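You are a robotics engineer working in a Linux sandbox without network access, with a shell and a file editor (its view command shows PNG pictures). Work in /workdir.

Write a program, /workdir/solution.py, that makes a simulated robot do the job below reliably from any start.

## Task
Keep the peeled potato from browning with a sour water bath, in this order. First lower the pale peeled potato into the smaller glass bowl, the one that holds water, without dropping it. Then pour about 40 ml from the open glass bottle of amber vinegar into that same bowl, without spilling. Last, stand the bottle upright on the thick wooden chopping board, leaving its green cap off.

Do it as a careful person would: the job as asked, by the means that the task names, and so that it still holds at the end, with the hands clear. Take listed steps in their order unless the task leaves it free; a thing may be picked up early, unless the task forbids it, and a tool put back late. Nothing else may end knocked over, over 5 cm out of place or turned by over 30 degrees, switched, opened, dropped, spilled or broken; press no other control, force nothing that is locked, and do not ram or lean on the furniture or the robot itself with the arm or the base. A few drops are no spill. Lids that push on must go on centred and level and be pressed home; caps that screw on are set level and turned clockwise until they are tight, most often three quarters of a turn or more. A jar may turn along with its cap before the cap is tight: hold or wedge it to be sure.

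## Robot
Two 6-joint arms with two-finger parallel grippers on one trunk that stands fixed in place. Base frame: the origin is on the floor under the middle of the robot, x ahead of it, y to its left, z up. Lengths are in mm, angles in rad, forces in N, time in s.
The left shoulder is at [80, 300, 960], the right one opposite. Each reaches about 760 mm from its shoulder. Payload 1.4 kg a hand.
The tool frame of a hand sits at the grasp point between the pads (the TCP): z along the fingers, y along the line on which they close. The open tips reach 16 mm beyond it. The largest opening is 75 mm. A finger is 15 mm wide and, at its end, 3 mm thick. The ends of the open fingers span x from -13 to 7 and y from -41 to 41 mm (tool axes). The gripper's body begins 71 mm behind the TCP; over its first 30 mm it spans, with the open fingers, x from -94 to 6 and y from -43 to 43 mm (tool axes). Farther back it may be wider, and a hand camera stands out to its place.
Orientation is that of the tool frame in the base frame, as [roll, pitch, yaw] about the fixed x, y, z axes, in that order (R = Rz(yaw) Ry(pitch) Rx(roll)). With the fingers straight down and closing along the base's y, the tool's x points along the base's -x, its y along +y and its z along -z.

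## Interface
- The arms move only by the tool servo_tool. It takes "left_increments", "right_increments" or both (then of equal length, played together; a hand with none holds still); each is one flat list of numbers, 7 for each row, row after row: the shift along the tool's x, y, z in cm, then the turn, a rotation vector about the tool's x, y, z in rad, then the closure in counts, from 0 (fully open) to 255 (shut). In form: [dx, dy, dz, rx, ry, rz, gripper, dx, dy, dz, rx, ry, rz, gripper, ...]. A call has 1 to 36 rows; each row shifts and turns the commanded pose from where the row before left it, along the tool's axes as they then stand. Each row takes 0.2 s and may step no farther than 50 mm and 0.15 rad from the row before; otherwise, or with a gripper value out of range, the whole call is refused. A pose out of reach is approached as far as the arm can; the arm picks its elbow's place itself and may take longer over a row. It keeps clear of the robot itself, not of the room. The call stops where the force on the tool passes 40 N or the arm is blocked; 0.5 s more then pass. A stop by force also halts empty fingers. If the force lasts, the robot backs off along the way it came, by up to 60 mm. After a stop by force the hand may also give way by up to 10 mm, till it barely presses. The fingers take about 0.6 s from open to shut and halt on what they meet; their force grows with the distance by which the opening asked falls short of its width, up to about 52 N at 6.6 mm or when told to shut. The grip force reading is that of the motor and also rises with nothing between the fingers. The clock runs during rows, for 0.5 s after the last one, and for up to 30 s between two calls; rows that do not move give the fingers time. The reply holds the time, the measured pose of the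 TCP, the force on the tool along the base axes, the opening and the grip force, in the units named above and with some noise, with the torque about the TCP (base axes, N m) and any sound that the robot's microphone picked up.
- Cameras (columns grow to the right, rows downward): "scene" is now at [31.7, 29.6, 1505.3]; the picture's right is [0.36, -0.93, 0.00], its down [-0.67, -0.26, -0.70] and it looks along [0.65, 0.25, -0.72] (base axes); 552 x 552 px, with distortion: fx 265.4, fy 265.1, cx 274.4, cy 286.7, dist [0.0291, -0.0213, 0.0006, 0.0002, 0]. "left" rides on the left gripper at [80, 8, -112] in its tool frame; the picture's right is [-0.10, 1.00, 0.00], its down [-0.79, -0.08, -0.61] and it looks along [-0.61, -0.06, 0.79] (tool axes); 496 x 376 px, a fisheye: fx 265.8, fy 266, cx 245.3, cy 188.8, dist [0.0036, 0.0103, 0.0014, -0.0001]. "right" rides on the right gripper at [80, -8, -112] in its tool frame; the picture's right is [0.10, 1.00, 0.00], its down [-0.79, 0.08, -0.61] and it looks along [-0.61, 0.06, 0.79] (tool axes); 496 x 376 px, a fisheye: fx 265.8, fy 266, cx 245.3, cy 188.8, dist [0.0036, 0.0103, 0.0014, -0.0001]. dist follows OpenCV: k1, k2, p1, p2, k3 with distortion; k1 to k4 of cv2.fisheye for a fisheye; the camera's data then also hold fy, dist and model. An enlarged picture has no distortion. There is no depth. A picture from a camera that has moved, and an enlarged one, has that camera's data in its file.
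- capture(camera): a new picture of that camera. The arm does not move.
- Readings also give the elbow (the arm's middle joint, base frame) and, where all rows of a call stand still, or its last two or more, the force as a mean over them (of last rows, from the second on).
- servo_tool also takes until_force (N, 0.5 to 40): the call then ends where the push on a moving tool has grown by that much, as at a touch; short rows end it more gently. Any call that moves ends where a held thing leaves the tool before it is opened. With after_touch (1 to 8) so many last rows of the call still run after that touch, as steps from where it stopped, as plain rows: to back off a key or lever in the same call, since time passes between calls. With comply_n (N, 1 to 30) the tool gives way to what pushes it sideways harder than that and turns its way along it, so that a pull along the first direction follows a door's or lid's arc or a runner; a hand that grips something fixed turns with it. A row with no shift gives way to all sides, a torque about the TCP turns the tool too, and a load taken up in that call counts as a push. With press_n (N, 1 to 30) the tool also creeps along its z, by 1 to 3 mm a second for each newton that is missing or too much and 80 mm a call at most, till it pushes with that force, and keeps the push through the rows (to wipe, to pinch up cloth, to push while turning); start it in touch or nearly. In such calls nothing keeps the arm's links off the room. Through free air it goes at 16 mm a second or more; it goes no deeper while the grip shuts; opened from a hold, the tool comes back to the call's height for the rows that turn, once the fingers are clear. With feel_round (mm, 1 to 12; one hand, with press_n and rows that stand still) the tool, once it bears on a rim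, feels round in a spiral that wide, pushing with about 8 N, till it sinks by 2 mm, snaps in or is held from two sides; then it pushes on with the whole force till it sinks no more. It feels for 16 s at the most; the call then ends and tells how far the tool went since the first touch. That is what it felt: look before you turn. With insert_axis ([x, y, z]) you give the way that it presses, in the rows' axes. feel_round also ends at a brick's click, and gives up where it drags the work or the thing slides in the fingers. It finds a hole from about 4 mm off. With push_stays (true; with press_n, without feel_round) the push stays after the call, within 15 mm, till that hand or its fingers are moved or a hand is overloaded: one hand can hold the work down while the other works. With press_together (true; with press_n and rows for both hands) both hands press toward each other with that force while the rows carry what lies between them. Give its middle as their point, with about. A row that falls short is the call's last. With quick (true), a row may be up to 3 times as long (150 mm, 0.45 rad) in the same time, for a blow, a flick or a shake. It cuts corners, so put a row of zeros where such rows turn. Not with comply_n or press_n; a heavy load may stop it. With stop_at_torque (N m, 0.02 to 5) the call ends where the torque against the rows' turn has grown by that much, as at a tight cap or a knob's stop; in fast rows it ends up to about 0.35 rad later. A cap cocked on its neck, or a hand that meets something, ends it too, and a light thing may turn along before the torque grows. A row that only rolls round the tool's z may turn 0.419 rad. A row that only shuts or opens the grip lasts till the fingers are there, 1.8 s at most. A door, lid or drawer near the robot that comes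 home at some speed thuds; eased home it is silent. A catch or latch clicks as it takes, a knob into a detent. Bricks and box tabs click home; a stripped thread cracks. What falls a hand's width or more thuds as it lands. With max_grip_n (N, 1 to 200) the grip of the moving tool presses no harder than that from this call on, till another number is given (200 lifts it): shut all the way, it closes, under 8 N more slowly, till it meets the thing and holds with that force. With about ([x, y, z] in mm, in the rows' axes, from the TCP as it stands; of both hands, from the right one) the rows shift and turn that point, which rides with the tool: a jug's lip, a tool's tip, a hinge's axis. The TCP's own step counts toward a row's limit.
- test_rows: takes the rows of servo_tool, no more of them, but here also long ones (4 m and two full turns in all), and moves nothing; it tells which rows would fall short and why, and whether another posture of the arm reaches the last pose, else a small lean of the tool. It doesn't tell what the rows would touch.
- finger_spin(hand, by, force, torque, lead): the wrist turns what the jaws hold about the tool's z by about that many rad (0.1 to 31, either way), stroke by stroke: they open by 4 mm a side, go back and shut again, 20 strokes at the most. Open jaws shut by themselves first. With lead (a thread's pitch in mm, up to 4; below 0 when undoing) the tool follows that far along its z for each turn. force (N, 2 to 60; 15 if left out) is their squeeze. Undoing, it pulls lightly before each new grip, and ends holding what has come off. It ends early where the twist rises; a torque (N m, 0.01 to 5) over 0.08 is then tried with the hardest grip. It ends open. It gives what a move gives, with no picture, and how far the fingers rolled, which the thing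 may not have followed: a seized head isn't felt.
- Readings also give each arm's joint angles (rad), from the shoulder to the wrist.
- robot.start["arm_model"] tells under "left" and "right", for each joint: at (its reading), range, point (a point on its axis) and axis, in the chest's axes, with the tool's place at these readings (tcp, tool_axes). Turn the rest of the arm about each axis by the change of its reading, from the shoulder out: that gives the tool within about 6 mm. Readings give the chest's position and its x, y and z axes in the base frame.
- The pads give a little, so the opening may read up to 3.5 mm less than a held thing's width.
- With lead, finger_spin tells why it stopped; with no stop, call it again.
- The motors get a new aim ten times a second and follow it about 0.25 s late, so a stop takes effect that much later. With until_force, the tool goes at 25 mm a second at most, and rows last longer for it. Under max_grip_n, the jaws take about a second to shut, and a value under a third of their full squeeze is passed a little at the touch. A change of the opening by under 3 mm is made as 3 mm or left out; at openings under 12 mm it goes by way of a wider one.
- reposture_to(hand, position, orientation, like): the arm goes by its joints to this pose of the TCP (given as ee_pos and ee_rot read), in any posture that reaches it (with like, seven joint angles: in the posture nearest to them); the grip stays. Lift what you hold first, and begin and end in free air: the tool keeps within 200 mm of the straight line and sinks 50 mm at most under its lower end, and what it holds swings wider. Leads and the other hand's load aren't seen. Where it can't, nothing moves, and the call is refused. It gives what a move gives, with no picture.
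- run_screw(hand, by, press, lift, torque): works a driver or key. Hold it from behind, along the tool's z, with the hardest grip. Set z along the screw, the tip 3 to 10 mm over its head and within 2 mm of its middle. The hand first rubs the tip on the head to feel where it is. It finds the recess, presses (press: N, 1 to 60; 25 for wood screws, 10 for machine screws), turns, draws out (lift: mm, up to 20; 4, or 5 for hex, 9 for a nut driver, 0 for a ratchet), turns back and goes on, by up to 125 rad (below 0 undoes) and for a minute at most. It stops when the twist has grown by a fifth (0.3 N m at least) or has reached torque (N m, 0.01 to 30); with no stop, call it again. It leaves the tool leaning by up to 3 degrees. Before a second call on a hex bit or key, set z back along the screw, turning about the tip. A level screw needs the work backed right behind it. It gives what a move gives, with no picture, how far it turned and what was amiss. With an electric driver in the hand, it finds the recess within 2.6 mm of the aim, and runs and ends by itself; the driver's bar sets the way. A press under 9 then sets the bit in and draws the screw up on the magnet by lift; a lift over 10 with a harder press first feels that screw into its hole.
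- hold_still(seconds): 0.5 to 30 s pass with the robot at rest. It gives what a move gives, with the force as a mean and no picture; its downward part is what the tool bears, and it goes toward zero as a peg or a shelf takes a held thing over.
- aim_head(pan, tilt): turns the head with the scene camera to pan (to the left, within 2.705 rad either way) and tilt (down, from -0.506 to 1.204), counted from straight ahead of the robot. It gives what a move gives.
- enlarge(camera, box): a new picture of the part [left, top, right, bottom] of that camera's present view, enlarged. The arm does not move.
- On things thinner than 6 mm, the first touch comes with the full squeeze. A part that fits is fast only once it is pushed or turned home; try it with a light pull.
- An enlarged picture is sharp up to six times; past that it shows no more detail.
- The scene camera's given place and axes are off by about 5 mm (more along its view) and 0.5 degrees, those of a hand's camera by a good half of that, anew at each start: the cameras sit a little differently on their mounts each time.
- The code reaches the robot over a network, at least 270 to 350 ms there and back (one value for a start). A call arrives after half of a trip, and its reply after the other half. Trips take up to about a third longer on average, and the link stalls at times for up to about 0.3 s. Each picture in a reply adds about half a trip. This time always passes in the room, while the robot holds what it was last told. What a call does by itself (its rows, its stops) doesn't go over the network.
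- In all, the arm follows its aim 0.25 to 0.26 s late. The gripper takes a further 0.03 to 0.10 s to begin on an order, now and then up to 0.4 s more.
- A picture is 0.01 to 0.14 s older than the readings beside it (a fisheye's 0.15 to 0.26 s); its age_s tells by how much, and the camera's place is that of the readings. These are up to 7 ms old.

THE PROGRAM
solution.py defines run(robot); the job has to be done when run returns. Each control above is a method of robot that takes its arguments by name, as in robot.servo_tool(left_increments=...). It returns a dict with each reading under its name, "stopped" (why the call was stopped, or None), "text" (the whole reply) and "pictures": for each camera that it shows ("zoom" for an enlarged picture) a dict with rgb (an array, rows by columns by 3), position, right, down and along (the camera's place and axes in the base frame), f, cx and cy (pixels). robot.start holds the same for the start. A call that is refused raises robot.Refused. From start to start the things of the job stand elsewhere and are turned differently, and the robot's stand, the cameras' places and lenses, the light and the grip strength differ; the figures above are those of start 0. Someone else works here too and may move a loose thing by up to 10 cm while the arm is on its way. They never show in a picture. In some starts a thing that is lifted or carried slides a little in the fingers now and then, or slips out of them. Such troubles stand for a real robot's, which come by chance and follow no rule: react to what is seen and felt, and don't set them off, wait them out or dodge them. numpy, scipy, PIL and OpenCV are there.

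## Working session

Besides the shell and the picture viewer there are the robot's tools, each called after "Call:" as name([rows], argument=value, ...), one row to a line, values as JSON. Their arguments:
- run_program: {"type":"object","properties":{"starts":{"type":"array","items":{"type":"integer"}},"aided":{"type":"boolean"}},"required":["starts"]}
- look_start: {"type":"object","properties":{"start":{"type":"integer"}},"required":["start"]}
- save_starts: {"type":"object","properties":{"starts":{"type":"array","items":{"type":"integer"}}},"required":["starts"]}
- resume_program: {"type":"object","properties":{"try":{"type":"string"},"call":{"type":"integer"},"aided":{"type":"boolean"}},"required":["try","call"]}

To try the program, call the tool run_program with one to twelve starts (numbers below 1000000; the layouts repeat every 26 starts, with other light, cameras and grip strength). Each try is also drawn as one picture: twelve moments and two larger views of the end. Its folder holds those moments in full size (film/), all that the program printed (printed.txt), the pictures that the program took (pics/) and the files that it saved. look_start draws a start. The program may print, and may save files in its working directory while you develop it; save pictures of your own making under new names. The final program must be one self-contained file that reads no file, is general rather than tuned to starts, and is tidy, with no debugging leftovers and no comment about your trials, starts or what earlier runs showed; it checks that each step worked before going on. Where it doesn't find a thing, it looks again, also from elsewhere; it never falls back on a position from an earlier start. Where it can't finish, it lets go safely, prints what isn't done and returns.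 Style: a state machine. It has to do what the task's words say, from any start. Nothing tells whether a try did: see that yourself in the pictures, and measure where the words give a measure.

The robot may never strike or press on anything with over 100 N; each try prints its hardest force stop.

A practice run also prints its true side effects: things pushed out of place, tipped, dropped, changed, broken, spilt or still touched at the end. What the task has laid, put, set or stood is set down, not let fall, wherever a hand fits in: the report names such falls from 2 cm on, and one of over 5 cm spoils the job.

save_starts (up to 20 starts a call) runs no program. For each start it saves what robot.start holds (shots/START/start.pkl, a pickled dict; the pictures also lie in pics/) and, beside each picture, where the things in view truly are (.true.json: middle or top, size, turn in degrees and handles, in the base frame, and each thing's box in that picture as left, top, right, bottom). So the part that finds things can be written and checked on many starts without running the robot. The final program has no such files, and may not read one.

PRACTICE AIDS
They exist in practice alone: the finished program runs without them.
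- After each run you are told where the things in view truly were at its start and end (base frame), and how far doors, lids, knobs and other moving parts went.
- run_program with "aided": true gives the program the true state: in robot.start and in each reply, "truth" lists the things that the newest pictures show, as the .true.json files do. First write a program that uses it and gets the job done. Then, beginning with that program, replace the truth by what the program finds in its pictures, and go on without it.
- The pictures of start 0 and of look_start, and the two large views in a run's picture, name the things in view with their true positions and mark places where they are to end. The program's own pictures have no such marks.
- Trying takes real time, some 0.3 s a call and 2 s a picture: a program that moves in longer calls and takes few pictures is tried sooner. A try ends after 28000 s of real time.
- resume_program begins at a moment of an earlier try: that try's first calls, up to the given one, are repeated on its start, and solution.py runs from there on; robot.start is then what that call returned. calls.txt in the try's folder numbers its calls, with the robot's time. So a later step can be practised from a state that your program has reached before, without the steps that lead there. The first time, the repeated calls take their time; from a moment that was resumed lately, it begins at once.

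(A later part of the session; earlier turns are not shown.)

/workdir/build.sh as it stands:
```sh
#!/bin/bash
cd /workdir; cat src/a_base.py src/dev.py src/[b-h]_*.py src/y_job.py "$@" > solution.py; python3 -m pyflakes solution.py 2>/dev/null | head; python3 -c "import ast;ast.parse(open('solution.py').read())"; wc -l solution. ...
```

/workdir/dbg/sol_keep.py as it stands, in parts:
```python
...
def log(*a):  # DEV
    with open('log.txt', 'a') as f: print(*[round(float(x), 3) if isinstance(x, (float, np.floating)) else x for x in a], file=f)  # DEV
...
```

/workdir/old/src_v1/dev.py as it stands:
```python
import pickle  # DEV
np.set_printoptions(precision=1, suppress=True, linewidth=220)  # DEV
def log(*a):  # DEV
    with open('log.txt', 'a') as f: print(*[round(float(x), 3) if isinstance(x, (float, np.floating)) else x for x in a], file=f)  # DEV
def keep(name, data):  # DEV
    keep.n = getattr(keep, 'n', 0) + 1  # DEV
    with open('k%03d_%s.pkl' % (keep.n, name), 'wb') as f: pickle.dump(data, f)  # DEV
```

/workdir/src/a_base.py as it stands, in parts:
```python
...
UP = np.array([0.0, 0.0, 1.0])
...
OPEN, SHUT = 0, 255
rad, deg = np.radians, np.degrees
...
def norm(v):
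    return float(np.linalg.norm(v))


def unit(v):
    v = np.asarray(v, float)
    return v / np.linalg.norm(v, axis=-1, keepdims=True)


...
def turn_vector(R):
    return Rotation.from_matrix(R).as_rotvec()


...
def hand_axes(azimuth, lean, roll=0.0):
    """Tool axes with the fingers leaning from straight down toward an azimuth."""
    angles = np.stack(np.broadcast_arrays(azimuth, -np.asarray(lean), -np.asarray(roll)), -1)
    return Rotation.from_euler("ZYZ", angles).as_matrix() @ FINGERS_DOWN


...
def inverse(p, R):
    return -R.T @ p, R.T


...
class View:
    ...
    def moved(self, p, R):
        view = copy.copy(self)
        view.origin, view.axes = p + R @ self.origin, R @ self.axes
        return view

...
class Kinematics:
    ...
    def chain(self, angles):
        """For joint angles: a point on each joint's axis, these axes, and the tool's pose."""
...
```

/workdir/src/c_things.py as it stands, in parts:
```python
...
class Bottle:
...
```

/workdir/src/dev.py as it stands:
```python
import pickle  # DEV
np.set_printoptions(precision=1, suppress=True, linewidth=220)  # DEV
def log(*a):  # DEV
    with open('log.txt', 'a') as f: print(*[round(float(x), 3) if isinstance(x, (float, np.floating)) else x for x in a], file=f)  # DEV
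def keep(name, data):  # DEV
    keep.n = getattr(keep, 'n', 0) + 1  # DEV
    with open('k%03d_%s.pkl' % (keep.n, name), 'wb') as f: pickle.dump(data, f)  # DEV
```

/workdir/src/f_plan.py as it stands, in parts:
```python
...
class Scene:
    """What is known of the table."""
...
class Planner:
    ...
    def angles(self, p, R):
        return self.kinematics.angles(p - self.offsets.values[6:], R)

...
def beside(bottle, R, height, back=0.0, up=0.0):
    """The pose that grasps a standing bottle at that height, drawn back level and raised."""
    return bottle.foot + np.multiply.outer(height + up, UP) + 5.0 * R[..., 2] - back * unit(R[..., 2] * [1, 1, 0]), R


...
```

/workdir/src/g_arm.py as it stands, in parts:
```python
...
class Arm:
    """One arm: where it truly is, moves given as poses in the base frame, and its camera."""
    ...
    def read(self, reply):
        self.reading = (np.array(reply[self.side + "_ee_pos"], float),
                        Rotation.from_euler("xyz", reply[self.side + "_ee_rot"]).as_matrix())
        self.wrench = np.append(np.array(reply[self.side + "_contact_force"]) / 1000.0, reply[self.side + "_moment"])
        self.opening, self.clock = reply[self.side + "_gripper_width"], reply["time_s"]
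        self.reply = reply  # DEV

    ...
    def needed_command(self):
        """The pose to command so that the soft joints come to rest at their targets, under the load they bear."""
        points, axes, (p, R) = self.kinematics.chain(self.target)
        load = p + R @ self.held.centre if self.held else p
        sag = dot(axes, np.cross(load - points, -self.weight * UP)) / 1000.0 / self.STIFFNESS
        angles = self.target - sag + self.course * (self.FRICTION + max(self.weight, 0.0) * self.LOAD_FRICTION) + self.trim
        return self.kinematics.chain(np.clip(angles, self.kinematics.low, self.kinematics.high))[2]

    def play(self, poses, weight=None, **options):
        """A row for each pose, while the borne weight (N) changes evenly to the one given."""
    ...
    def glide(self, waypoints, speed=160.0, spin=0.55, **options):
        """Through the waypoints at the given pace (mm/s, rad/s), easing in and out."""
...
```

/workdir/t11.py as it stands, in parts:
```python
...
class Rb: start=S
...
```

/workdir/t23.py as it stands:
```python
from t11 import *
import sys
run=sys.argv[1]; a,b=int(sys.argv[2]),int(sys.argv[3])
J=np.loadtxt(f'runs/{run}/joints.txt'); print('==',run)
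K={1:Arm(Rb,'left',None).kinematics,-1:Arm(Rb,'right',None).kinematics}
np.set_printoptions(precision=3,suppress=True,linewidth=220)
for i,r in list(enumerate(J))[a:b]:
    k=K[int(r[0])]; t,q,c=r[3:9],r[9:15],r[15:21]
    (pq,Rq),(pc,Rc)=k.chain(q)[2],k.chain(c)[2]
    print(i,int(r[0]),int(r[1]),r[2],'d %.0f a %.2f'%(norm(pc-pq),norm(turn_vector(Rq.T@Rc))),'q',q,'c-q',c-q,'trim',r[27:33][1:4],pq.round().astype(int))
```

```bash
cd /workdir && for s in 19 7 36; do python3 t23.py 026_start$s 0 300 | cut -c1-190 | awk 'NR==1 || $4>5' | head -24; done; grep -h "MEASURE" runs/01[23]_start*/log.txt runs/026_start*/log.txt | awk '{print $NF}' | tr '\n' ' '
```

```text
== 026_start19
29 1 8 6.7 d 71 a 0.19 q [-0.681  0.886  0.686  0.267  0.235 -0.092] c-q [ 0.    -0.047 -0.024 -0.122  0.006  0.003] trim [ 0.001 -0.001  0.011] [ 621 -109 1022]
30 1 8 6.7 d 86 a 0.23 q [-0.7    0.721  0.777  0.384  0.247 -0.097] c-q [-0.007 -0.057 -0.04  -0.133  0.022 -0.003] trim [ 0.001 -0.001  0.011] [ 586  -96 1063]
31 1 6 6.7 d 49 a 0.13 q [-0.755  0.415  0.835  0.787  0.298 -0.127] c-q [-0.005 -0.017 -0.072 -0.04   0.015  0.003] trim [0. 0. 0.] [ 494  -49 1137]
32 1 6 6.7 d 43 a 0.12 q [ 0.201  0.107  1.27   0.589 -0.233 -0.006] c-q [ 0.001 -0.01  -0.058 -0.05  -0.017 -0.001] trim [0. 0. 0.] [ 554  361 1140]
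33 1 6 6.7 d 51 a 0.15 q [-0.833  0.131  1.485  0.43  -0.079  0.074] c-q [ 0.003 -0.028 -0.046 -0.073 -0.007  0.001] trim [0. 0. 0.] [ 389  -76 1061]
34 1 6 6.7 d 60 a 0.18 q [-0.847  0.277  1.457  0.078 -0.071  0.002] c-q [-0.002 -0.036 -0.031 -0.11   0.003 -0.005] trim [0. 0. 0.] [ 425 -130 1073]
35 1 6 6.7 d 57 a 0.16 q [-0.843  0.204  1.468  0.289 -0.064 -0.001] c-q [-0.001 -0.032 -0.045 -0.082 -0.014  0.   ] trim [0. 0. 0.] [ 404 -103 1061]
36 1 6 6.7 d 56 a 0.16 q [-0.845  0.197  1.484  0.271 -0.068  0.004] c-q [-0.    -0.032 -0.046 -0.079  0.006 -0.001] trim [0. 0. 0.] [ 403 -103 1061]
37 1 6 6.7 d 57 a 0.16 q [-0.844  0.198  1.481  0.276 -0.077  0.003] c-q [-0.002 -0.031 -0.046 -0.084 -0.004 -0.   ] trim [0. 0. 0.] [ 402 -103 1061]
38 1 6 6.7 d 64 a 0.18 q [-0.841  0.202  1.484  0.297 -0.065  0.006] c-q [-0.002 -0.038 -0.05  -0.096 -0.005 -0.002] trim [0. 0. 0.] [ 403  -99 1053]
39 1 6 6.7 d 53 a 0.15 q [-0.84   0.193  1.483  0.275 -0.07   0.006] c-q [-0.003 -0.027 -0.046 -0.078 -0.    -0.001] trim [0. 0. 0.] [ 404 -101 1063]
40 1 6 6.7 d 63 a 0.18 q [-0.844  0.203  1.485  0.29  -0.071  0.006] c-q [ 0.    -0.038 -0.046 -0.097 -0.001 -0.005] trim [0. 0. 0.] [ 401 -101 1054]
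41 1 6 6.7 d 51 a 0.14 q [-0.842  0.192  1.481  0.274 -0.069  0.009] c-q [-0.002 -0.02  -0.055 -0.06  -0.01  -0.001] trim [0. 0. 0.] [ 404 -101 1065]
42 1 4 6.7 d 60 a 0.16 q [-0.845  0.265  1.484  0.049 -0.062  0.008] c-q [-0.002 -0.023 -0.058 -0.082 -0.008 -0.01 ] trim [0. 0. 0.] [ 425 -126 1073]
43 1 2 6.7 d 57 a 0.15 q [-0.844  0.268  1.472  0.07  -0.065  0.004] c-q [-0.003 -0.018 -0.062 -0.069 -0.011 -0.008] trim [ 0.008 -0.016  0.033] [ 425 -126 1073]
44 1 2 6.7 d 56 a 0.15 q [-0.845  0.275  1.463  0.088 -0.066  0.002] c-q [-0.003 -0.019 -0.062 -0.067 -0.014 -0.007] trim [ 0.014 -0.025  0.054] [ 424 -127 1069]
45 1 6 6.7 d 70 a 0.20 q [-0.843  0.284  1.468  0.083 -0.069  0.003] c-q [-0.003 -0.042 -0.041 -0.115 -0.004 -0.003] trim [0. 0. 0.] [ 425 -127 1063]
== 026_start7
25 -1 8 6.7 d 66 a 0.19 q [ 0.337  0.653  1.026  0.272  0.021 -0.03 ] c-q [ 0.001 -0.042 -0.026 -0.12   0.001  0.002] trim [0. 0. 0.] [ 662  -87 1012]
26 -1 9 6.7 d 66 a 0.17 q [ 0.338  0.492  1.069  0.375  0.029 -0.031] c-q [-0.001 -0.041 -0.053 -0.075 -0.007 -0.003] trim [0. 0. 0.] [ 630  -96 1068]
27 -1 12 6.7 d 69 a 0.18 q [ 0.439 -0.239  1.95   0.218  0.047 -0.036] c-q [ 0.005 -0.048 -0.075 -0.061 -0.011 -0.001] trim [0. 0. 0.] [ 435 -117 1056]
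28 -1 2 6.7 d 65 a 0.16 q [ 0.439 -0.243  1.941  0.263  0.042 -0.038] c-q [ 0.007 -0.023 -0.101 -0.035 -0.017  0.003] trim [-0.001 -0.03   0.052] [ 431 -120 1052]
29 -1 2 6.7 d 65 a 0.16 q [ 0.442 -0.242  1.916  0.287  0.033 -0.038] c-q [ 0.005 -0.023 -0.1   -0.034 -0.014  0.006] trim [ 0.    -0.054  0.076] [ 432 -120 1058]
30 -1 6 6.7 d 59 a 0.16 q [ 0.443 -0.213  1.977  0.189  0.03  -0.037] c-q [ 0.004 -0.032 -0.067 -0.059 -0.012  0.004] trim [ 0.    -0.054  0.076] [ 437 -118 1039]
31 -1 2 6.7 d 59 a 0.16 q [ 0.441 -0.213  1.983  0.186  0.031 -0.037] c-q [ 0.005 -0.04  -0.066 -0.05  -0.012  0.006] trim [-0.008 -0.047  0.083] [ 436 -118 1037]
32 -1 2 6.7 d 61 a 0.16 q [ 0.441 -0.215  1.993  0.186  0.032 -0.037] c-q [ 0.005 -0.046 -0.071 -0.041 -0.013  0.008] trim [-0.016 -0.043  0.091] [ 434 -119 1034]
33 -1 2 6.7 d 62 a 0.16 q [ 0.442 -0.217  1.991  0.189  0.031 -0.035] c-q [ 0.004 -0.051 -0.072 -0.035 -0.014  0.008] trim [-0.023 -0.045  0.1  ] [ 434 -119 1034]
34 -1 2 6.7 d 61 a 0.15 q [ 0.439 -0.223  1.992  0.189  0.034 -0.035] c-q [ 0.006 -0.051 -0.073 -0.029 -0.017  0.009] trim [-0.029 -0.046  0.107] [ 434 -120 1036]
35 -1 8 6.7 d 58 a 0.16 q [ 0.441 -0.202  2.069  0.098  0.032 -0.035] c-q [ 0.004 -0.043 -0.058 -0.059 -0.015  0.009] trim [-0.029 -0.046  0.107] [ 432 -120 1012]
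47 1 8 6.7 d 64 a 0.19 q [-0.879  0.381  1.429  0.116  0.024  0.041] c-q [-0.004 -0.04  -0.026 -0.127 -0.004 -0.005] trim [ 0.001 -0.007 -0.   ] [ 430 -138 1021]
48 1 8 6.7 d 69 a 0.21 q [-0.877  0.216  1.414  0.318  0.013  0.036] c-q [-0.006 -0.041 -0.034 -0.138  0.007 -0.   ] trim [ 0.001 -0.007 -0.   ] [ 405 -109 1074]
49 1 8 6.7 d 60 a 0.20 q [-0.877 -0.042  1.33   0.652  0.013  0.037] c-q [-0.007 -0.027 -0.039 -0.131  0.009 -0.002] trim [ 0.001 -0.007 -0.   ] [ 357  -51 1166]
50 1 23 6.7 d 66 a 0.21 q [ 0.149  0.275  0.982  0.694 -0.123  0.107] c-q [ 0.002 -0.04  -0.034 -0.135 -0.014 -0.001] trim [ 0.001 -0.007 -0.   ] [ 594  364 1163]
51 1 9 6.7 d 28 a 0.11 q [ 0.1    0.539  0.475  1.591 -0.058  0.188] c-q [-0.005 -0.031 -0.024 -0.053 -0.009  0.003] trim [ 0.001 -0.007 -0.   ] [ 513  344 1091]
54 1 13 6.7 d 67 a 0.20 q [-0.051  0.22   1.41   0.205  0.39   0.94 ] c-q [-0.006 -0.046 -0.033 -0.132  0.032  0.031] trim [ 0.001 -0.007 -0.   ] [ 594  369 1121]
55 1 9 6.7 d 62 a 0.20 q [-0.091  0.236  1.528 -0.043  0.508  1.282] c-q [-0.005 -0.04  -0.023 -0.152  0.022  0.043] trim [ 0.001 -0.007 -0.   ] [ 593  370 1126]
56 1 2 6.7 d 66 a 0.20 q [-0.091  0.236  1.532 -0.05   0.507  1.286] c-q [-0.005 -0.047 -0.022 -0.153  0.024  0.045] trim [-0.007 -0.002 -0.008] [ 593  370 1126]
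57 1 2 6.7 d 70 a 0.21 q [-0.091  0.235  1.54  -0.061  0.508  1.292] c-q [-0.006 -0.053 -0.028 -0.146  0.026  0.043] trim [-0.014  0.    -0.012] [ 592  370 1126]
58 1 2 6.7 d 75 a 0.21 q [-0.091  0.234  1.539 -0.06   0.508  1.295] c-q [-0.006 -0.065 -0.035 -0.124  0.027  0.04 ] trim [-0.021 -0.002 -0.008] [ 592  370 1126]
59 1 2 6.7 d 76 a 0.21 q [-0.091  0.229  1.538 -0.054  0.508  1.296] c-q [-0.007 -0.065 -0.036 -0.127  0.028  0.038] trim [-0.027 -0.004 -0.006] [ 591  370 1128]
60 1 7 6.7 d 68 a 0.20 q [-0.101  0.229  1.577 -0.152  0.54   1.431] c-q [-0.005 -0.054 -0.031 -0.133  0.017  0.036] trim [-0.027 -0.004 -0.006] [ 588  370 1136]
== 026_start36
45 -1 9 6.7 d 72 a 0.18 q [ 0.299  0.662  0.817  0.369 -0.016 -0.039] c-q [ 0.002 -0.035 -0.069 -0.075  0.003  0.005] trim [0. 0. 0.] [ 685 -112 1084]
46 -1 15 6.7 d 63 a 0.15 q [ 0.487 -0.306  2.037  0.119 -0.035 -0.042] c-q [-0.002 -0.025 -0.099 -0.024  0.011  0.012] trim [0. 0. 0.] [ 424 -116 1063]
47 -1 2 6.7 d 70 a 0.17 q [ 0.483 -0.306  2.01   0.187 -0.022 -0.039] c-q [-0.002 -0.025 -0.113 -0.026  0.007  0.017] trim [-0.001 -0.041  0.065] [ 421 -117 1061]
48 -1 6 6.7 d 54 a 0.17 q [ 0.483 -0.318  1.981  0.212 -0.027 -0.033] c-q [-0.004 -0.013 -0.043 -0.116  0.01   0.005] trim [0. 0. 0.] [ 421 -117 1074]
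49 -1 1 6.7 d 54 a 0.17 q [ 0.482 -0.318  1.98   0.214 -0.024 -0.034] c-q [-0.004 -0.013 -0.043 -0.118  0.008  0.005] trim [0. 0. 0.] [ 421 -117 1074]
50 -1 6 6.7 d 54 a 0.19 q [ 0.482 -0.288  2.057  0.116 -0.026 -0.034] c-q [-0.004 -0.02  -0.025 -0.146  0.009  0.005] trim [0. 0. 0.] [ 424 -116 1048]
51 -1 8 6.7 d 51 a 0.18 q [ 0.479 -0.254  2.149 -0.026 -0.023 -0.033] c-q [-0.001 -0.021 -0.025 -0.13   0.006  0.004] trim [0. 0. 0.] [ 426 -116 1022]
65 1 8 6.7 d 55 a 0.18 q [-0.882  0.333  1.486  0.11   0.024  0.038] c-q [ 0.005 -0.034 -0.008 -0.14  -0.004  0.011] trim [ 0.001  0.014 -0.013] [ 420 -129 1022]
66 1 9 6.7 d 60 a 0.18 q [-0.879  0.164  1.474  0.287  0.029  0.039] c-q [-0.002 -0.033 -0.038 -0.108 -0.008 -0.005] trim [0. 0. 0.] [ 400 -100 1079]
67 1 26 6.7 d 64 a 0.19 q [ 0.167  0.208  1.072  0.652 -0.127  0.084] c-q [-0.007 -0.007 -0.084 -0.093 -0.007  0.025] trim [0. 0. 0.] [ 580  370 1165]
68 1 9 6.7 d 30 a 0.09 q [ 0.122  0.465  0.596  1.528 -0.078  0.168] c-q [-0.014  0.016 -0.115  0.014  0.012  0.016] trim [0. 0. 0.] [ 505  349 1092]
70 1 13 6.7 d 66 a 0.19 q [-0.042  0.174  1.475  0.181  0.403  0.926] c-q [-0.007 -0.03  -0.056 -0.113  0.02   0.051] trim [0. 0. 0.] [ 580  376 1120]
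71 1 9 6.7 d 60 a 0.18 q [-0.079  0.195  1.593 -0.08   0.516  1.278] c-q [-0.008 -0.028 -0.044 -0.127  0.013  0.059] trim [0. 0. 0.] [ 580  378 1125]
72 1 2 6.7 d 65 a 0.18 q [-0.082  0.195  1.595 -0.084  0.518  1.284] c-q [-0.008 -0.027 -0.058 -0.116  0.01   0.065] trim [-0.    -0.012  0.007] [ 579  377 1125]
73 1 2 6.7 d 68 a 0.18 q [-0.083  0.195  1.594 -0.083  0.515  1.297] c-q [-0.009 -0.027 -0.07  -0.107  0.01   0.062] trim [-0.    -0.025  0.017] [ 580  376 1126]
74 1 2 6.7 d 69 a 0.18 q [-0.086  0.193  1.576 -0.061  0.516  1.3  ] c-q [-0.007 -0.032 -0.07  -0.101  0.009  0.06 ] trim [-0.    -0.038  0.026] [ 581  375 1130]
75 1 8 6.7 d 61 a 0.17 q [-0.093  0.208  1.6   -0.163  0.538  1.443] c-q [-0.007 -0.033 -0.049 -0.105  0.007  0.052] trim [-0.    -0.038  0.026] [ 582  375 1139]
76 1 7 6.7 d 63 a 0.17 q [-0.045  0.168  1.444  0.19   0.396  0.945] c-q [-0.003 -0.024 -0.064 -0.096  0.015  0.044] trim [-0.    -0.038  0.026] [ 582  374 1136]
77 1 13 6.7 d 30 a 0.09 q [ 0.115  0.461  0.565  1.554 -0.083  0.192] c-q [-0.007  0.019 -0.121  0.013  0.013  0.005] trim [-0.    -0.038  0.026] [ 502  346 1101]
78 1 2 6.7 d 28 a 0.09 q [ 0.113  0.485  0.533  1.572 -0.07   0.181] c-q [-0.008  0.019 -0.118  0.012  0.014  0.007] trim [ 0.024 -0.065  0.043] [ 504  347 1098]
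79 1 13 6.7 d 65 a 0.18 q [-0.049  0.195  1.415  0.211  0.409  0.939] c-q [-0.008 -0.028 -0.062 -0.101  0.023  0.051] trim [ 0.024 -0.065  0.043] [ 587  373 1131]
80 1 9 6.7 d 58 a 0.16 q [-0.086  0.216  1.524 -0.04   0.519  1.28 ] c-q [-0.008 -0.025 -0.045 -0.115  0.017  0.058] trim [ 0.024 -0.065  0.043] [ 588  374 1137]
81 1 2 6.7 d 63 a 0.17 q [-0.087  0.215  1.549 -0.052  0.522  1.283] c-q [-0.005 -0.038 -0.043 -0.115  0.009  0.059] trim [ 0.011 -0.039  0.032] [ 586  374 1129]
355.359 345.24 326.68 313.693 358.311 357.761 346.306 335.757 319.143 356.865 357.078 348.384 330.039 321.526 317.154 357.922 355.307 334.109 319.75 359.133 355.738 357.161 351.69 329.044 318.547 315.302 358.175 358.66 355.655 335.59 322.645 320.851 
```

```bash
cd /workdir && grep -n "" runs/026_start7/log.txt | awk '/relay_bottle/{f=1} f' | cut -c1-230 | head -24; grep -h "move" runs/026_start19/log.txt | head -31 | sed 's/.*lead/lead/' | tail -22; sed -n 44,60p runs/026_start7/calls.txt
```

```text
60:STATE relay_bottle
61:plan [373.87, 3.31, 1160.0, 0.83, 0.7, -0.52] -4.661
62:route 0.095 0.094
63:  move r 22 [ 375.1    3.8 1158.5] err [ 1.2  0.5 -1.5] [ 0.   0.3 -0.1] w 74.9 t 77.5 lead 1 0.01 sync [  -2.3  -13.4  -18.1 -157.1   16.8   -6.8]
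64:mount [-3.4  2.2  7.5] 0.701
65:locate 92 90 0.165 [-10.8  -3.4   3.4] [-0.2  0.7 -2.3]
66:plan [0.0, 1.17, 89.96] 0.0
67:route 0.0 0.0
68:  move r 12 [ 526.9 -138.9 1043.4] err [-0.1 -0.1 -0.6] [ 0.1  0.5 -0.1] w 74.9 t 81.9 lead 4 0.02 sync [ -2.6  14.5  14.7 154.6  -8.1   1. ]
69:sight [-5.1 -0.5  2.8] [0.5 0.3] 0.424 0.702
70:plan [0.0, 1.17, 89.96] 0.0
71:  move r 8 [ 596.2 -113.7 1006.6] err [-0.8 -0.5 -2.4] [0.1 0.5 0.1] w 74.9 t 85.6 lead 3 0.01 sync [  4.3 -12.2 -10.4 -85.5  10.1   1.2]
72:sight [-0.7  1.6 -0.9] [ 0.  -0.1] 0.0 0.593
73:  move r 8 [ 653.1  -92.7 1009.6] err [ 0.3 -1.   0.6] [ 0.3 -0.2  0. ] w 74.9 t 88.8 lead 5 0.01 sync [  -7.9  -21.7  -19.1 -178.6   -7.7   -4.1]
74:  move r 7 [ 653.3  -92.4 1009.9] err [ 0.5 -0.7  0.9] [ 0.1  0.1 -0.1] w 63.3 t 91.8 lead 5 0.01 sync [ -5.5  -4.   -2.  -31.9  -7.8  -2.2]
75:grip 63.3 58.9
76:  move r 8 [ 654.5  -91.5 1012.8] err [1.6 0.2 3.8] [ 0.4 -0.6 -0.1] w 63.3 t 94.6 lead 66 0.19 sync [  6.5  -0.1 -17.8 -63.9  18.5  -0.5]
77:time_s: 98.0 | right joints allow a turn about the tool's z of: [2.094, -1.92] | head pan, tilt: [0.099, 0.752] | stops so far: 1 | stopped in row 10 (right hand): the arm was blocked; the commanded pose is now the measured one
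78:SETBACK the right arm was stopped
79:STATE recover
80:  move r 9 [ 623.1 -100.3 1068.7] err [ 3.2  3.  -0.3] [ 0.8 -1.4  0.4] w 63.3 t 102.6 lead 66 0.17 sync [ -1.3  -2.3  21.  -32.5   0.9   6.4]
81:STATE clear_hands
82:plan [-170.0, -349.48, -0.0] 0.0
83:route 0.0 0.0
lead 23 0.06 sync [ 19.4  31.6  21.  273.7  70.2  32.8]
lead 14 0.05 sync [-1.5  6.1  2.  26.  15.8  0.6]
lead 15 0.05 sync [  -3.6   -7.1  -25.7 -113.    10.4  -10.5]
lead 2 0.01 sync [ 6.1  2.8 -3.  19.4 19.4  1.5]
lead 2 0.00 sync [-3.   6.  -0.6 26.9 -3.2 -4.9]
lead 2 0.01 sync [-0.2 10.5  8.  45.8 -2.2  1.4]
lead 4 0.00 sync [  4.9  30.9   5.5 177.9  14.1  10. ]
lead 23 0.08 sync [  9.3  -0.9  -4.2 -16.3  14.3   2.7]
lead 2 0.01 sync [  4.9  -7.9 -13.1 -80.4   7.5  -0.4]
lead 2 0.01 sync [   5.9   -7.   -15.3 -100.5    8.7   -4.4]
lead 1 0.01 sync [   1.4  -14.8   -1.8 -151.4   -8.1    1.1]
lead 4 0.02 sync [-1.1  4.8 15.1 70.4 -2.4 -3.9]
lead 2 0.01 sync [ 2.9 -7.  50.8 84.2  8.1 14.2]
lead 3 0.01 sync [ 1.7  0.9  1.7 25.5 -1.8 -4.1]
lead 2 0.01 sync [  -0.5  -15.7   -8.3 -137.4  -18.6  -13.7]
lead 8 0.01 sync [  1.4   2.1  -9.3   4.8 -39.3 -16.1]
lead 5 0.01 sync [  -4.2  -19.7  -18.  -143.5  -28.4   -9.4]
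lead 4 0.01 sync [  6.1 -10.1 -10.4 -87.9  -1.8  -1.5]
lead 6 0.02 sync [  -5.   -17.2  -29.1 -228.2  -46.5  -14. ]
lead 6 0.02 sync [ 6.4  1.7  0.7 -8.3  7.5 -0.3]
lead 71 0.19 sync [ 10.5  14.6  14.  121.   36.1   6.3]
lead 86 0.23 sync [ 15.1  29.7  46.8 242.5  34.3  11.7]
44 86.0 s capture
45 88.8 s servo_tool
46 89.2 s capture
47 91.8 s servo_tool
48 94.6 s servo_tool
49 98.0 s servo_tool
50 99.6 s hold_still
51 102.6 s servo_tool
52 106.1 s servo_tool
53 107.8 s servo_tool
54 109.0 s servo_tool
55 111.0 s servo_tool
56 112.3 s servo_tool
57 113.5 s servo_tool
58 114.7 s servo_tool
59 116.0 s servo_tool
60 118.4 s servo_tool
```

```bash
cd /workdir && cat > src/x4.py <<'E'


def run(robot):
    robot.start['pictures']=robot.capture(camera='right')['pictures']
    A=Arm(robot,'right',Scene()); K=A.kinematics
    J=np.loadtxt('/workdir/runs/026_start7/joints.txt'); r=J[25]
    A.grip=SHUT; A.weight=6.7; A.target=r[3:9].copy(); A.course=r[21:27].copy(); A.trim=r[27:33].copy(); A.command=K.chain(r[15:21])[2]
    b=Bottle([0,0,0.]); A.held=b.moved(*inverse(*beside(b,hand_axes(0.,rad(67)),90.)))
    np.set_printoptions(precision=3,suppress=True,linewidth=220)
    easing=A.easing; A.easing=lambda c:[]
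    def state(tag,ok):
        p,R=A.reading; c=A.command; o=A.reply
        log('X',tag,'OK ' if ok else 'BLOCKED',p.round(),'d %.0f a %.3f'%(norm(c[0]-p),norm(turn_vector(R.T@c[1]))),'c-q',K.angles(*c)-K.angles(p,R),'q-t',K.angles(p,R)-A.target,'t',o['time_s'])
    def step(tag,f):
        try: f(); ok=True
        except Setback: ok=False
        state(tag,ok)
        if not ok:
            A.course[:]=0; A.course[1:4]=0.6; A.command=A.needed_command()
            o=robot.reposture_to(hand='right',position=A.command[0].tolist(),orientation=Rotation.from_matrix(A.command[1]).as_euler('xyz').tolist(),like=A.reply['right_joint angles'])
            A.read(o); state('  reposture '+str(o['stopped'])+str([l for l in o['text'].split('\n') if not l.startswith(('left','right','chest','head','time_s'))]),True)
        return ok
    p,R=A.aim; back=-unit(R[:,2]*[1,1,0])
    for k in range(1,7):
        step('up %d'%k,lambda:A.play([(p+k*(10*UP+5*back),R)]))
    lo,hi=(p+60*UP+30*back,R),(p+120*UP+65*back,R)
    for name,e in (('none',lambda c:[]),('ease',easing)):
        A.easing=e
        step(name+' up',lambda:A.glide([hi],speed=60.))
        step(name+' hold',lambda:A.play([hi]*2))
        step(name+' down',lambda:A.glide([lo],speed=60.))
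E
./build.sh src/x4.py
```

```text
1811 solution.py
```

Call:
resume_program(try="026_start7", call=48)

```text
start 7: the program ran to its end; ended at 118 s after 15 calls; force stops 0; side effects: vinegar is still touched; picture: runs/027_start7/film.png
truly, at the start (base frame, mm): peeled potato middle [434.0, 141.0, 983.0], turned -84.0 degrees; glass water bowl middle [590.0, 218.0, 1003.0], turned 90.0 degrees; vinegar bottle middle [652.0, -89.0, 1038.0], turned -59.0 degrees; chopping board middle [590.0, 228.0, 940.0], turned 90.0 degrees; woven placemat middle [609.0, -202.0, 921.0], its own corners [[849.0, -398.0, 921.0], [849.0, -8.0, 921.0], [369.0, -9.0, 921.0], [370.0, -395.0, 921.0]], 100% lying open; lid middle [649.0, -180.0, 929.0], turned 90.0 degrees; potato middle [575.0, 607.0, 997.0], turned 33.0 degrees; potato middle [602.0, 555.0, 1008.0], turned -175.0 degrees; potato middle [577.0, 670.0, 976.0], turned 84.0 degrees; saucepan lid middle [492.0, -652.0, 1035.0], turned -70.0 degrees; saucepan middle [520.0, -730.0, 969.0], turned -70.0 degrees; woven placemat middle [609.0, 664.0, 921.0], its own corners [[849.0, 469.0, 921.0], [849.0, 859.0, 921.0], [369.0, 859.0, 921.0], [369.0, 469.0, 921.0]], 100% lying open; large glass bowl middle [642.0, 634.0, 979.0], turned 90.0 degrees
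truly, at the end (base frame, mm): peeled potato middle [579.0, 211.0, 989.0], turned -6.0 degrees; glass water bowl middle [590.0, 218.0, 1003.0], turned 90.0 degrees; vinegar bottle middle [622.0, -98.0, 1089.0], turned -59.0 degrees; chopping board middle [590.0, 228.0, 940.0], turned 90.0 degrees; lid middle [649.0, -180.0, 929.0], turned 90.0 degrees; woven placemat middle [609.0, -202.0, 921.0], its own corners [[849.0, -398.0, 921.0], [849.0, -8.0, 921.0], [369.0, -8.0, 921.0], [370.0, -396.0, 921.0]], 100% lying open; potato middle [575.0, 607.0, 997.0], turned 33.0 degrees; potato middle [602.0, 555.0, 1008.0], turned -175.0 degrees; potato middle [577.0, 670.0, 976.0], turned 84.0 degrees; woven placemat middle [609.0, 664.0, 921.0], its own corners [[849.0, 469.0, 921.0], [849.0, 859.0, 921.0], [369.0, 859.0, 921.0], [369.0, 469.0, 921.0]], 100% lying open; large glass bowl middle [642.0, 634.0, 979.0], turned 90.0 degrees; potato middle [675.0, 566.0, 992.0], turned 46.0 degrees; potato middle [653.0, 656.0, 1003.0], turned -178.0 degrees; potato middle [622.0, 723.0, 1022.0], turned -175.0 degrees; potato middle [648.0, 706.0, 976.0], turned -172.0 degrees
```

```bash
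cd /workdir && grep "^X" $(ls -d runs/027*)/log.txt | cut -c1-330
```

```text
X up 1 OK  [ 657.  -88. 1014.] d 83 a 0.210 c-q [-0.001 -0.075 -0.026 -0.109  0.005  0.001] q-t [ 0.001  0.01   0.001 -0.013 -0.004  0.003] t 96.2
X up 2 BLOCKED [ 647.  -92. 1009.] d 98 a 0.259 c-q [-0.001 -0.08  -0.038 -0.141  0.002  0.001] q-t [ 0.001  0.016  0.012  0.019 -0.001  0.003] t 97.7
X   reposture None['stops so far: 1'] OK  [ 649.  -92. 1015.] d 83 a 0.230 c-q [ 0.    -0.056 -0.039 -0.135  0.002 -0.004] q-t [-0.     0.013  0.009  0.008 -0.001  0.003] t 98.8
X up 3 OK  [ 644.  -94. 1022.] d 98 a 0.256 c-q [-0.    -0.078 -0.045 -0.133  0.002 -0.002] q-t [ 0.     0.014  0.012  0.011 -0.001  0.002] t 99.8
X up 4 OK  [ 640.  -95. 1034.] d 97 a 0.256 c-q [-0.001 -0.077 -0.047 -0.132  0.001 -0.003] q-t [ 0.     0.014  0.009  0.01  -0.     0.003] t 100.9
X up 5 BLOCKED [ 622. -102. 1010.] d 137 a 0.393 c-q [ 0.001 -0.099 -0.058 -0.235  0.    -0.003] q-t [-0.001  0.036  0.012  0.113  0.001  0.002] t 102.4
X   reposture None['stops so far: 2'] OK  [ 635.  -98. 1030.] d 96 a 0.261 c-q [ 0.001 -0.072 -0.044 -0.144  0.002 -0.004] q-t [-0.001  0.031  0.014  0.017 -0.001  0.003] t 103.5
X up 6 OK  [ 631.  -98. 1060.] d 93 a 0.251 c-q [-0.001 -0.073 -0.042 -0.136  0.003 -0.004] q-t [ 0.001  0.011 -0.001  0.014 -0.003  0.003] t 104.5
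X none up OK  [ 600. -110. 1121.] d 90 a 0.247 c-q [-0.001 -0.068 -0.055 -0.124 -0.    -0.003] q-t [0.    0.008 0.005 0.002 0.002 0.002] t 107.0
X none hold OK  [ 600. -110. 1121.] d 90 a 0.246 c-q [-0.001 -0.067 -0.056 -0.123 -0.    -0.003] q-t [0.    0.008 0.006 0.001 0.002 0.002] t 108.2
X none down OK  [ 630.  -98. 1064.] d 71 a 0.223 c-q [-0.001 -0.035 -0.031 -0.157 -0.001 -0.001] q-t [ 0.001  0.     0.005  0.01   0.002 -0.   ] t 110.6
X ease up OK  [ 600. -110. 1118.] d 72 a 0.218 c-q [ 0.    -0.049 -0.035 -0.134 -0.001 -0.002] q-t [-0.001  0.011  0.005  0.007  0.003  0.   ] t 113.5
X ease hold OK  [ 599. -110. 1118.] d 73 a 0.218 c-q [-0.    -0.048 -0.037 -0.133 -0.001 -0.002] q-t [-0.001  0.01   0.007  0.006  0.002  0.001] t 114.7
X ease down OK  [ 630.  -98. 1062.] d 73 a 0.215 c-q [-0.    -0.043 -0.037 -0.134 -0.    -0.002] q-t [0.    0.003 0.007 0.007 0.001 0.001] t 117.6
```

```bash
cd /workdir && python3 - <<'E'
s=open('src/x4.py').read()
i=s.index("    p,R=A.aim; back=")
s=s[:i]+'''    p,R=A.aim; back=-unit(R[:,2]*[1,1,0]); az=math.atan2(R[1,2],R[0,2])
    def long(c):
        A.course[1:4]=0.6
        return [c]+[A.needed_command()]*4
    none=lambda c:[]
    lo,hi=(p+60*UP+30*back,R),(p+120*UP+65*back,R)
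    A.easing=long; step('lift long',lambda:A.glide([lo],speed=60.))
    step('hi long',lambda:A.glide([hi],speed=60.))
    A.easing=none; step('down ref',lambda:A.glide([lo],speed=60.))
    o=robot.reposture_to(hand='right',position=A.command[0].tolist(),orientation=Rotation.from_matrix(A.command[1]).as_euler('xyz').tolist(),like=A.reply['right_joint angles'])
    A.read(o); state('reposture same',True)
    A.easing=long; step('hi long',lambda:A.glide([hi],speed=60.))
    A.easing=none; step('down ref',lambda:A.glide([lo],speed=60.))
    A.easing=long
    for lean in range(70,106,4):
        step('lean %d'%lean,lambda:A.glide([(hi[0]+(lean-67)*3.5*UP,hand_axes(az,rad(lean)))],speed=60.))
'''
open('src/x4.py','w').write(s)
E
./build.sh src/x4.py
```

```text
1818 solution.py
```

Call:
resume_program(try="026_start7", call=48)

```text
start 7: the program ran to its end; ended at 146 s after 22 calls; force stops 0; side effects: vinegar is still touched; picture: runs/028_start7/film.png
truly, at the start (base frame, mm): peeled potato middle [434.0, 141.0, 983.0], turned -84.0 degrees; glass water bowl middle [590.0, 218.0, 1003.0], turned 90.0 degrees; vinegar bottle middle [652.0, -89.0, 1038.0], turned -59.0 degrees; chopping board middle [590.0, 228.0, 940.0], turned 90.0 degrees; woven placemat middle [609.0, -202.0, 921.0], its own corners [[849.0, -398.0, 921.0], [849.0, -8.0, 921.0], [369.0, -9.0, 921.0], [370.0, -395.0, 921.0]], 100% lying open; lid middle [649.0, -180.0, 929.0], turned 90.0 degrees; potato middle [575.0, 607.0, 997.0], turned 33.0 degrees; potato middle [602.0, 555.0, 1008.0], turned -175.0 degrees; potato middle [577.0, 670.0, 976.0], turned 84.0 degrees; saucepan lid middle [492.0, -652.0, 1035.0], turned -70.0 degrees; saucepan middle [520.0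, -730.0, 969.0], turned -70.0 degrees; woven placemat middle [609.0, 664.0, 921.0], its own corners [[849.0, 469.0, 921.0], [849.0, 859.0, 921.0], [369.0, 859.0, 921.0], [369.0, 469.0, 921.0]], 100% lying open; large glass bowl middle [642.0, 634.0, 979.0], turned 90.0 degrees
truly, at the end (base frame, mm): glass water bowl middle [590.0, 218.0, 1003.0], turned 90.0 degrees; vinegar bottle middle [586.0, -112.0, 1236.0], turned -60.0 degrees; chopping board middle [590.0, 228.0, 940.0], turned 90.0 degrees; lid middle [649.0, -180.0, 929.0], turned 90.0 degrees; woven placemat middle [609.0, -202.0, 921.0], its own corners [[849.0, -398.0, 921.0], [849.0, -8.0, 921.0], [369.0, -8.0, 921.0], [370.0, -396.0, 921.0]], 100% lying open; potato middle [575.0, 607.0, 997.0], turned 33.0 degrees; potato middle [602.0, 555.0, 1008.0], turned -175.0 degrees; potato middle [577.0, 670.0, 976.0], turned 84.0 degrees; woven placemat middle [609.0, 664.0, 921.0], its own corners [[849.0, 469.0, 921.0], [849.0, 859.0, 921.0], [369.0, 859.0, 921.0], [369.0, 469.0, 921.0]], 100% lying open; large glass bowl middle [642.0, 634.0, 979.0], turned 90.0 degrees; potato middle [675.0, 566.0, 992.0], turned 46.0 degrees; potato middle [653.0, 656.0, 1003.0], turned -178.0 degrees; potato middle [622.0, 723.0, 1022.0], turned -175.0 degrees; potato middle [648.0, 706.0, 976.0], turned -172.0 degrees
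```

```bash
cd /workdir && grep "^X" $(ls -d runs/028*)/log.txt | cut -c1-230
```

```text
X lift long OK  [ 632.  -98. 1057.] d 78 a 0.224 c-q [-0.001 -0.056 -0.029 -0.139  0.004 -0.   ] q-t [ 0.001  0.016 -0.001  0.012 -0.003  0.004] t 98.6
X hi long OK  [ 599. -110. 1118.] d 73 a 0.218 c-q [-0.003 -0.048 -0.039 -0.13   0.006 -0.001] q-t [ 0.002  0.01   0.009  0.003 -0.003  0.004] t 102.0
X down ref OK  [ 630.  -98. 1062.] d 72 a 0.228 c-q [-0.002 -0.041 -0.024 -0.163  0.005 -0.001] q-t [ 0.002  0.006 -0.001  0.017 -0.003  0.005] t 104.5
X reposture same OK  [ 630.  -98. 1062.] d 72 a 0.228 c-q [-0.001 -0.04  -0.024 -0.163  0.004 -0.   ] q-t [ 0.001  0.005 -0.001  0.016 -0.002  0.004] t 105.5
X hi long OK  [ 599. -110. 1118.] d 73 a 0.221 c-q [-0.    -0.049 -0.035 -0.137 -0.    -0.001] q-t [-0.001  0.011  0.005  0.01   0.003  0.004] t 109.0
X down ref OK  [ 630.  -98. 1063.] d 72 a 0.223 c-q [ 0.    -0.035 -0.033 -0.155  0.001 -0.   ] q-t [-0.     0.     0.008  0.008  0.001  0.004] t 111.4
X lean 70 OK  [ 599. -111. 1130.] d 73 a 0.224 c-q [ 0.001 -0.047 -0.031 -0.146 -0.005  0.003] q-t [-0.003  0.009  0.001  0.015  0.009  0.002] t 115.0
X lean 74 OK  [ 600. -110. 1141.] d 79 a 0.235 c-q [ 0.002 -0.049 -0.038 -0.148 -0.005  0.002] q-t [-0.004  0.012  0.007  0.011  0.01   0.002] t 117.7
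X lean 78 OK  [ 600. -110. 1154.] d 82 a 0.242 c-q [-0.    -0.048 -0.041 -0.152 -0.002  0.002] q-t [-0.002  0.01   0.01   0.011  0.006  0.003] t 120.3
X lean 82 BLOCKED [ 589. -114. 1100.] d 152 a 0.463 c-q [-0.001 -0.086 -0.074 -0.302 -0.003  0.005] q-t [-0.002  0.048  0.042  0.157  0.007 -0.   ] t 123.5
X   reposture None['stops so far: 1'] OK  [ 604. -109. 1146.] d 107 a 0.292 c-q [ 0.001 -0.074 -0.056 -0.162 -0.001 -0.001] q-t [-0.001  0.037  0.023  0.016  0.002  0.001] t 124.6
X lean 86 BLOCKED [ 591. -113. 1116.] d 151 a 0.461 c-q [ 0.    -0.079 -0.074 -0.308 -0.     0.003] q-t [-0.     0.042  0.041  0.16   0.001 -0.002] t 127.7
X   reposture None['stops so far: 2'] OK  [ 604. -108. 1159.] d 109 a 0.299 c-q [-0.002 -0.071 -0.06  -0.168  0.     0.002] q-t [ 0.002  0.034  0.027  0.019 -0.    -0.002] t 128.8
X lean 90 BLOCKED [ 594. -112. 1124.] d 159 a 0.479 c-q [-0.001 -0.083 -0.076 -0.32   0.002  0.003] q-t [ 0.001  0.045  0.043  0.168 -0.002 -0.001] t 131.9
X   reposture None['stops so far: 3'] OK  [ 605. -108. 1172.] d 112 a 0.306 c-q [ 0.    -0.073 -0.055 -0.178  0.001  0.001] q-t [-0.     0.035  0.022  0.026 -0.001 -0.001] t 133.0
X lean 94 BLOCKED [ 598. -111. 1133.] d 165 a 0.491 c-q [ 0.    -0.088 -0.077 -0.326  0.001  0.005] q-t [-0.     0.05   0.044  0.173 -0.001 -0.003] t 136.2
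X   reposture None['stops so far: 4'] OK  [ 605. -108. 1186.] d 113 a 0.305 c-q [-0.001 -0.069 -0.062 -0.174  0.002  0.002] q-t [ 0.001  0.031  0.029  0.021 -0.002 -0.002] t 137.3
X lean 98 BLOCKED [ 603. -109. 1150.] d 163 a 0.485 c-q [-0.001 -0.088 -0.07  -0.327  0.001  0.005] q-t [ 0.001  0.05   0.036  0.173 -0.002 -0.004] t 140.4
X   reposture None['stops so far: 5'] OK  [ 606. -108. 1200.] d 114 a 0.310 c-q [-0.001 -0.066 -0.064 -0.18   0.001  0.002] q-t [ 0.001  0.028  0.03   0.025 -0.002 -0.002] t 141.5
X lean 102 BLOCKED [ 608. -107. 1148.] d 180 a 0.521 c-q [-0.001 -0.103 -0.079 -0.34   0.002  0.006] q-t [ 0.001  0.065  0.045  0.185 -0.003 -0.005] t 144.7
X   reposture None['stops so far: 6'] OK  [ 607. -109. 1217.] d 112 a 0.307 c-q [ 0.001 -0.066 -0.057 -0.185  0.003  0.003] q-t [-0.001  0.028  0.023  0.03  -0.004 -0.003] t 145.8
```

```bash
cd /workdir && sed 's/sync.*//' runs/026_start12/log.txt | cut -c1-170 | sed -n 9,62p; python3 - <<'E'
from t11 import *
np.set_printoptions(precision=3)
for s in ('left','right'):
    k=Arm(Rb,s,None).kinematics; print(k.low,k.high,k.base,k.offset,k.wrist_in_tool); print(Rb.start['arm_model'][s]['range'],Rb.start['arm_model'][s]['at'],k.angles(*Arm(Rb,s,None).reading))
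E
```

```text
bottle [ 585.2 -175.3  921.2] 0.613 0.945 0.796
STATE choose_step
plan [-1.0, -0.14, -1.16, -0.51, 2.4, 0.14] 7.198
plan [-0.78, -0.03, -1.02, -0.14, 0.71, 0.21] 2.928
STATE relay_potato
plan [415.33, 28.63, 1160.0, 0.74, 0.84, -0.43] -4.4
route 0.082 0.102
  move r 22 [ 416.9   27.3 1161.6] err [ 1.6 -1.3  1.6] [-0.1 -0.  -0.1] w 75.0 t 19.0 lead 5 0.01 
mount [0.2 1.4 2.6] 0.756
locate 72 66 0.177 [ 4.8 -8.8  5.7] [-1.1 -0.1  2.3]
plan [-0.63, -0.03, -1.03, -0.15, 0.25, 0.2] 2.891
route 0.0 0.0
  move r 8 [ 539.8   47.5 1032.3] err [-1.9 -1.   3.1] [-0.2  0.  -0.3] w 75.0 t 22.7 lead 10 0.01 
potato [559.7 106.4   1.1] 0.462 0.652
potato at [2.4 8.5 0. ] 0.039 160.342
  move r 5 [ 547.2   65.8 1005.4] err [-0.1 -0.8  2.4] [ 0.2 -0.3  0.1] w 75.0 t 25.3 lead 7 0.01 
potato [568.8 124.3   0.3] 0.38 0.658
potato at [11.5 26.4  0. ] -4.298 112.06
SETBACK the potato is not where it was
STATE recover
STATE clear_hands
  move r 5 [510.8  44.2 988.3] err [-30.9  -4.3 -40.9] [-4.7 11.4  1.7] w 75.0 t 29.9 lead 55 0.23 
route 0.597 0.2
time_s: 35.8 | right hand out of reach, approached as far as the arm can: row 24 (row 24: joint 4 at its end (1 is at the shoulder); short by 26.0 mm and 0.105 rad) | rig
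SETBACK the right arm was stopped
STATE recover
STATE clear_hands
route 0.06 0.089
  move r 8 [ 279.3 -484.8 1062.3] err [14.3 -4.8  2.3] [-1.2 -3.3  0.2] w 75.0 t 40.1 lead 16 0.07 
STATE survey
find board (np.float64(38.02701467016467), (np.float64(595.0), np.float64(280.0), np.float64(0.0)), np.float64(0.374263884095759))
board [596.7 273.4   0. ] 0.528
bowl [597.6 269.6] 0.907 0.16
potato [554.4  99.6   1.2] 0.731 0.861
bottle [ 585.3 -175.4  920.9] 0.502 0.943 0.796
STATE choose_step
plan [-0.02, -0.09, -1.11, -0.3, 0.21, 0.19] 4.345
plan [-0.39, -0.02, -0.99, -0.08, -0.12, 0.18] 2.416
STATE relay_potato
plan [418.29, 23.77, 1160.0, 0.71, 0.83, -0.38] -4.403
route 0.082 0.102
  move r 22 [ 426.7   19.8 1164.6] err [ 8.5 -4.   4.6] [-1.  -3.5 -0.1] w 75.0 t 51.6 lead 11 0.06 
  move r 2 [ 423.8   22.4 1162.2] err [ 5.5 -1.4  2.2] [-0.4 -2.1  0.1] w 75.0 t 52.9 lead 13 0.07 
locate 68 67 0.114 [ 0.8 -0.6  0.3] [-0.   0.1  0.2]
plan [-0.46, -0.01, -0.97, -0.09, 0.26, 0.19] 2.408
route 0.0 0.0
  move r 8 [ 540.6   52.1 1041.6] err [10.2 -4.   8.9] [-0.5 -0.9  0.3] w 75.0 t 56.3 lead 23 0.06 
  move r 2 [ 537.3   53.4 1026.5] err [ 6.9 -2.7 -6.2] [-0.9  0.1  0.3] w 75.0 t 57.6 lead 20 0.06 
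  move r 2 [ 535.6   54.5 1020.5] err [  5.2  -1.5 -12.2] [-0.7  0.5  0.3] w 75.0 t 58.9 lead 21 0.06 
potato [557.9 115.1   1. ] 0.404 0.67
potato at [ 3.5 15.5  0. ] 3.891 169.592
  move r 5 [ 549.2   69.1 1014.4] err [13.5 -4.6  9.2] [-0.1 -1.3  0.4] w 75.0 t 61.6 lead 25 0.07 
  move r 2 [541.5  71.2 998. ] err [ 5.8 -2.5 -7.2] [-1.1  0.5  0. ] w 75.0 t 62.9 lead 22 0.06 
  move r 2 [538.5  72.9 995.4] err [ 2.8 -0.8 -9.7] [-0.7  0.9 -0.2] w 75.0 t 64.1 lead 22 0.05 
[-3.019 -1.536  0.1   -1.297 -1.536 -2.06 ] [2.583 2.059 2.814 1.775 1.536 2.059] [ 60.1 300.  960. ] 20.00021759914803 [ -44.054    0.02  -166.306]
[[-2.58309, 3.01942], [-1.53589, 2.05949], [0.0, 0.0], [0.03491, 3.05433], [-1.53589, 1.53589], [0.03491, 3.10669], [-2.05949, 2.05949]] [0.00314, 0.08395, 0.0, 1.52524, 1.53135, 1.57656, -0.00506] [-0.002  0.083  1.286  1.77   0.005  0.006]
[-2.583 -1.536  0.1   -1.296 -1.536 -2.059] [3.019 2.059 2.814 1.776 1.536 2.059] [  60.1 -300.   960. ] 20.041898705112192 [ -44.044   -0.082 -166.276]
[[-2.58309, 3.01942], [-1.53589, 2.05949], [0.0, 0.0], [0.03491, 3.05433], [-1.53589, 1.53589], [0.03491, 3.10669], [-2.05949, 2.05949]] [-0.63181, 0.02304, 0.0, 1.58354, 1.52873, 1.58022, -0.62745] [-0.632  0.022  1.345  1.769 -0.009 -0.627]
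```

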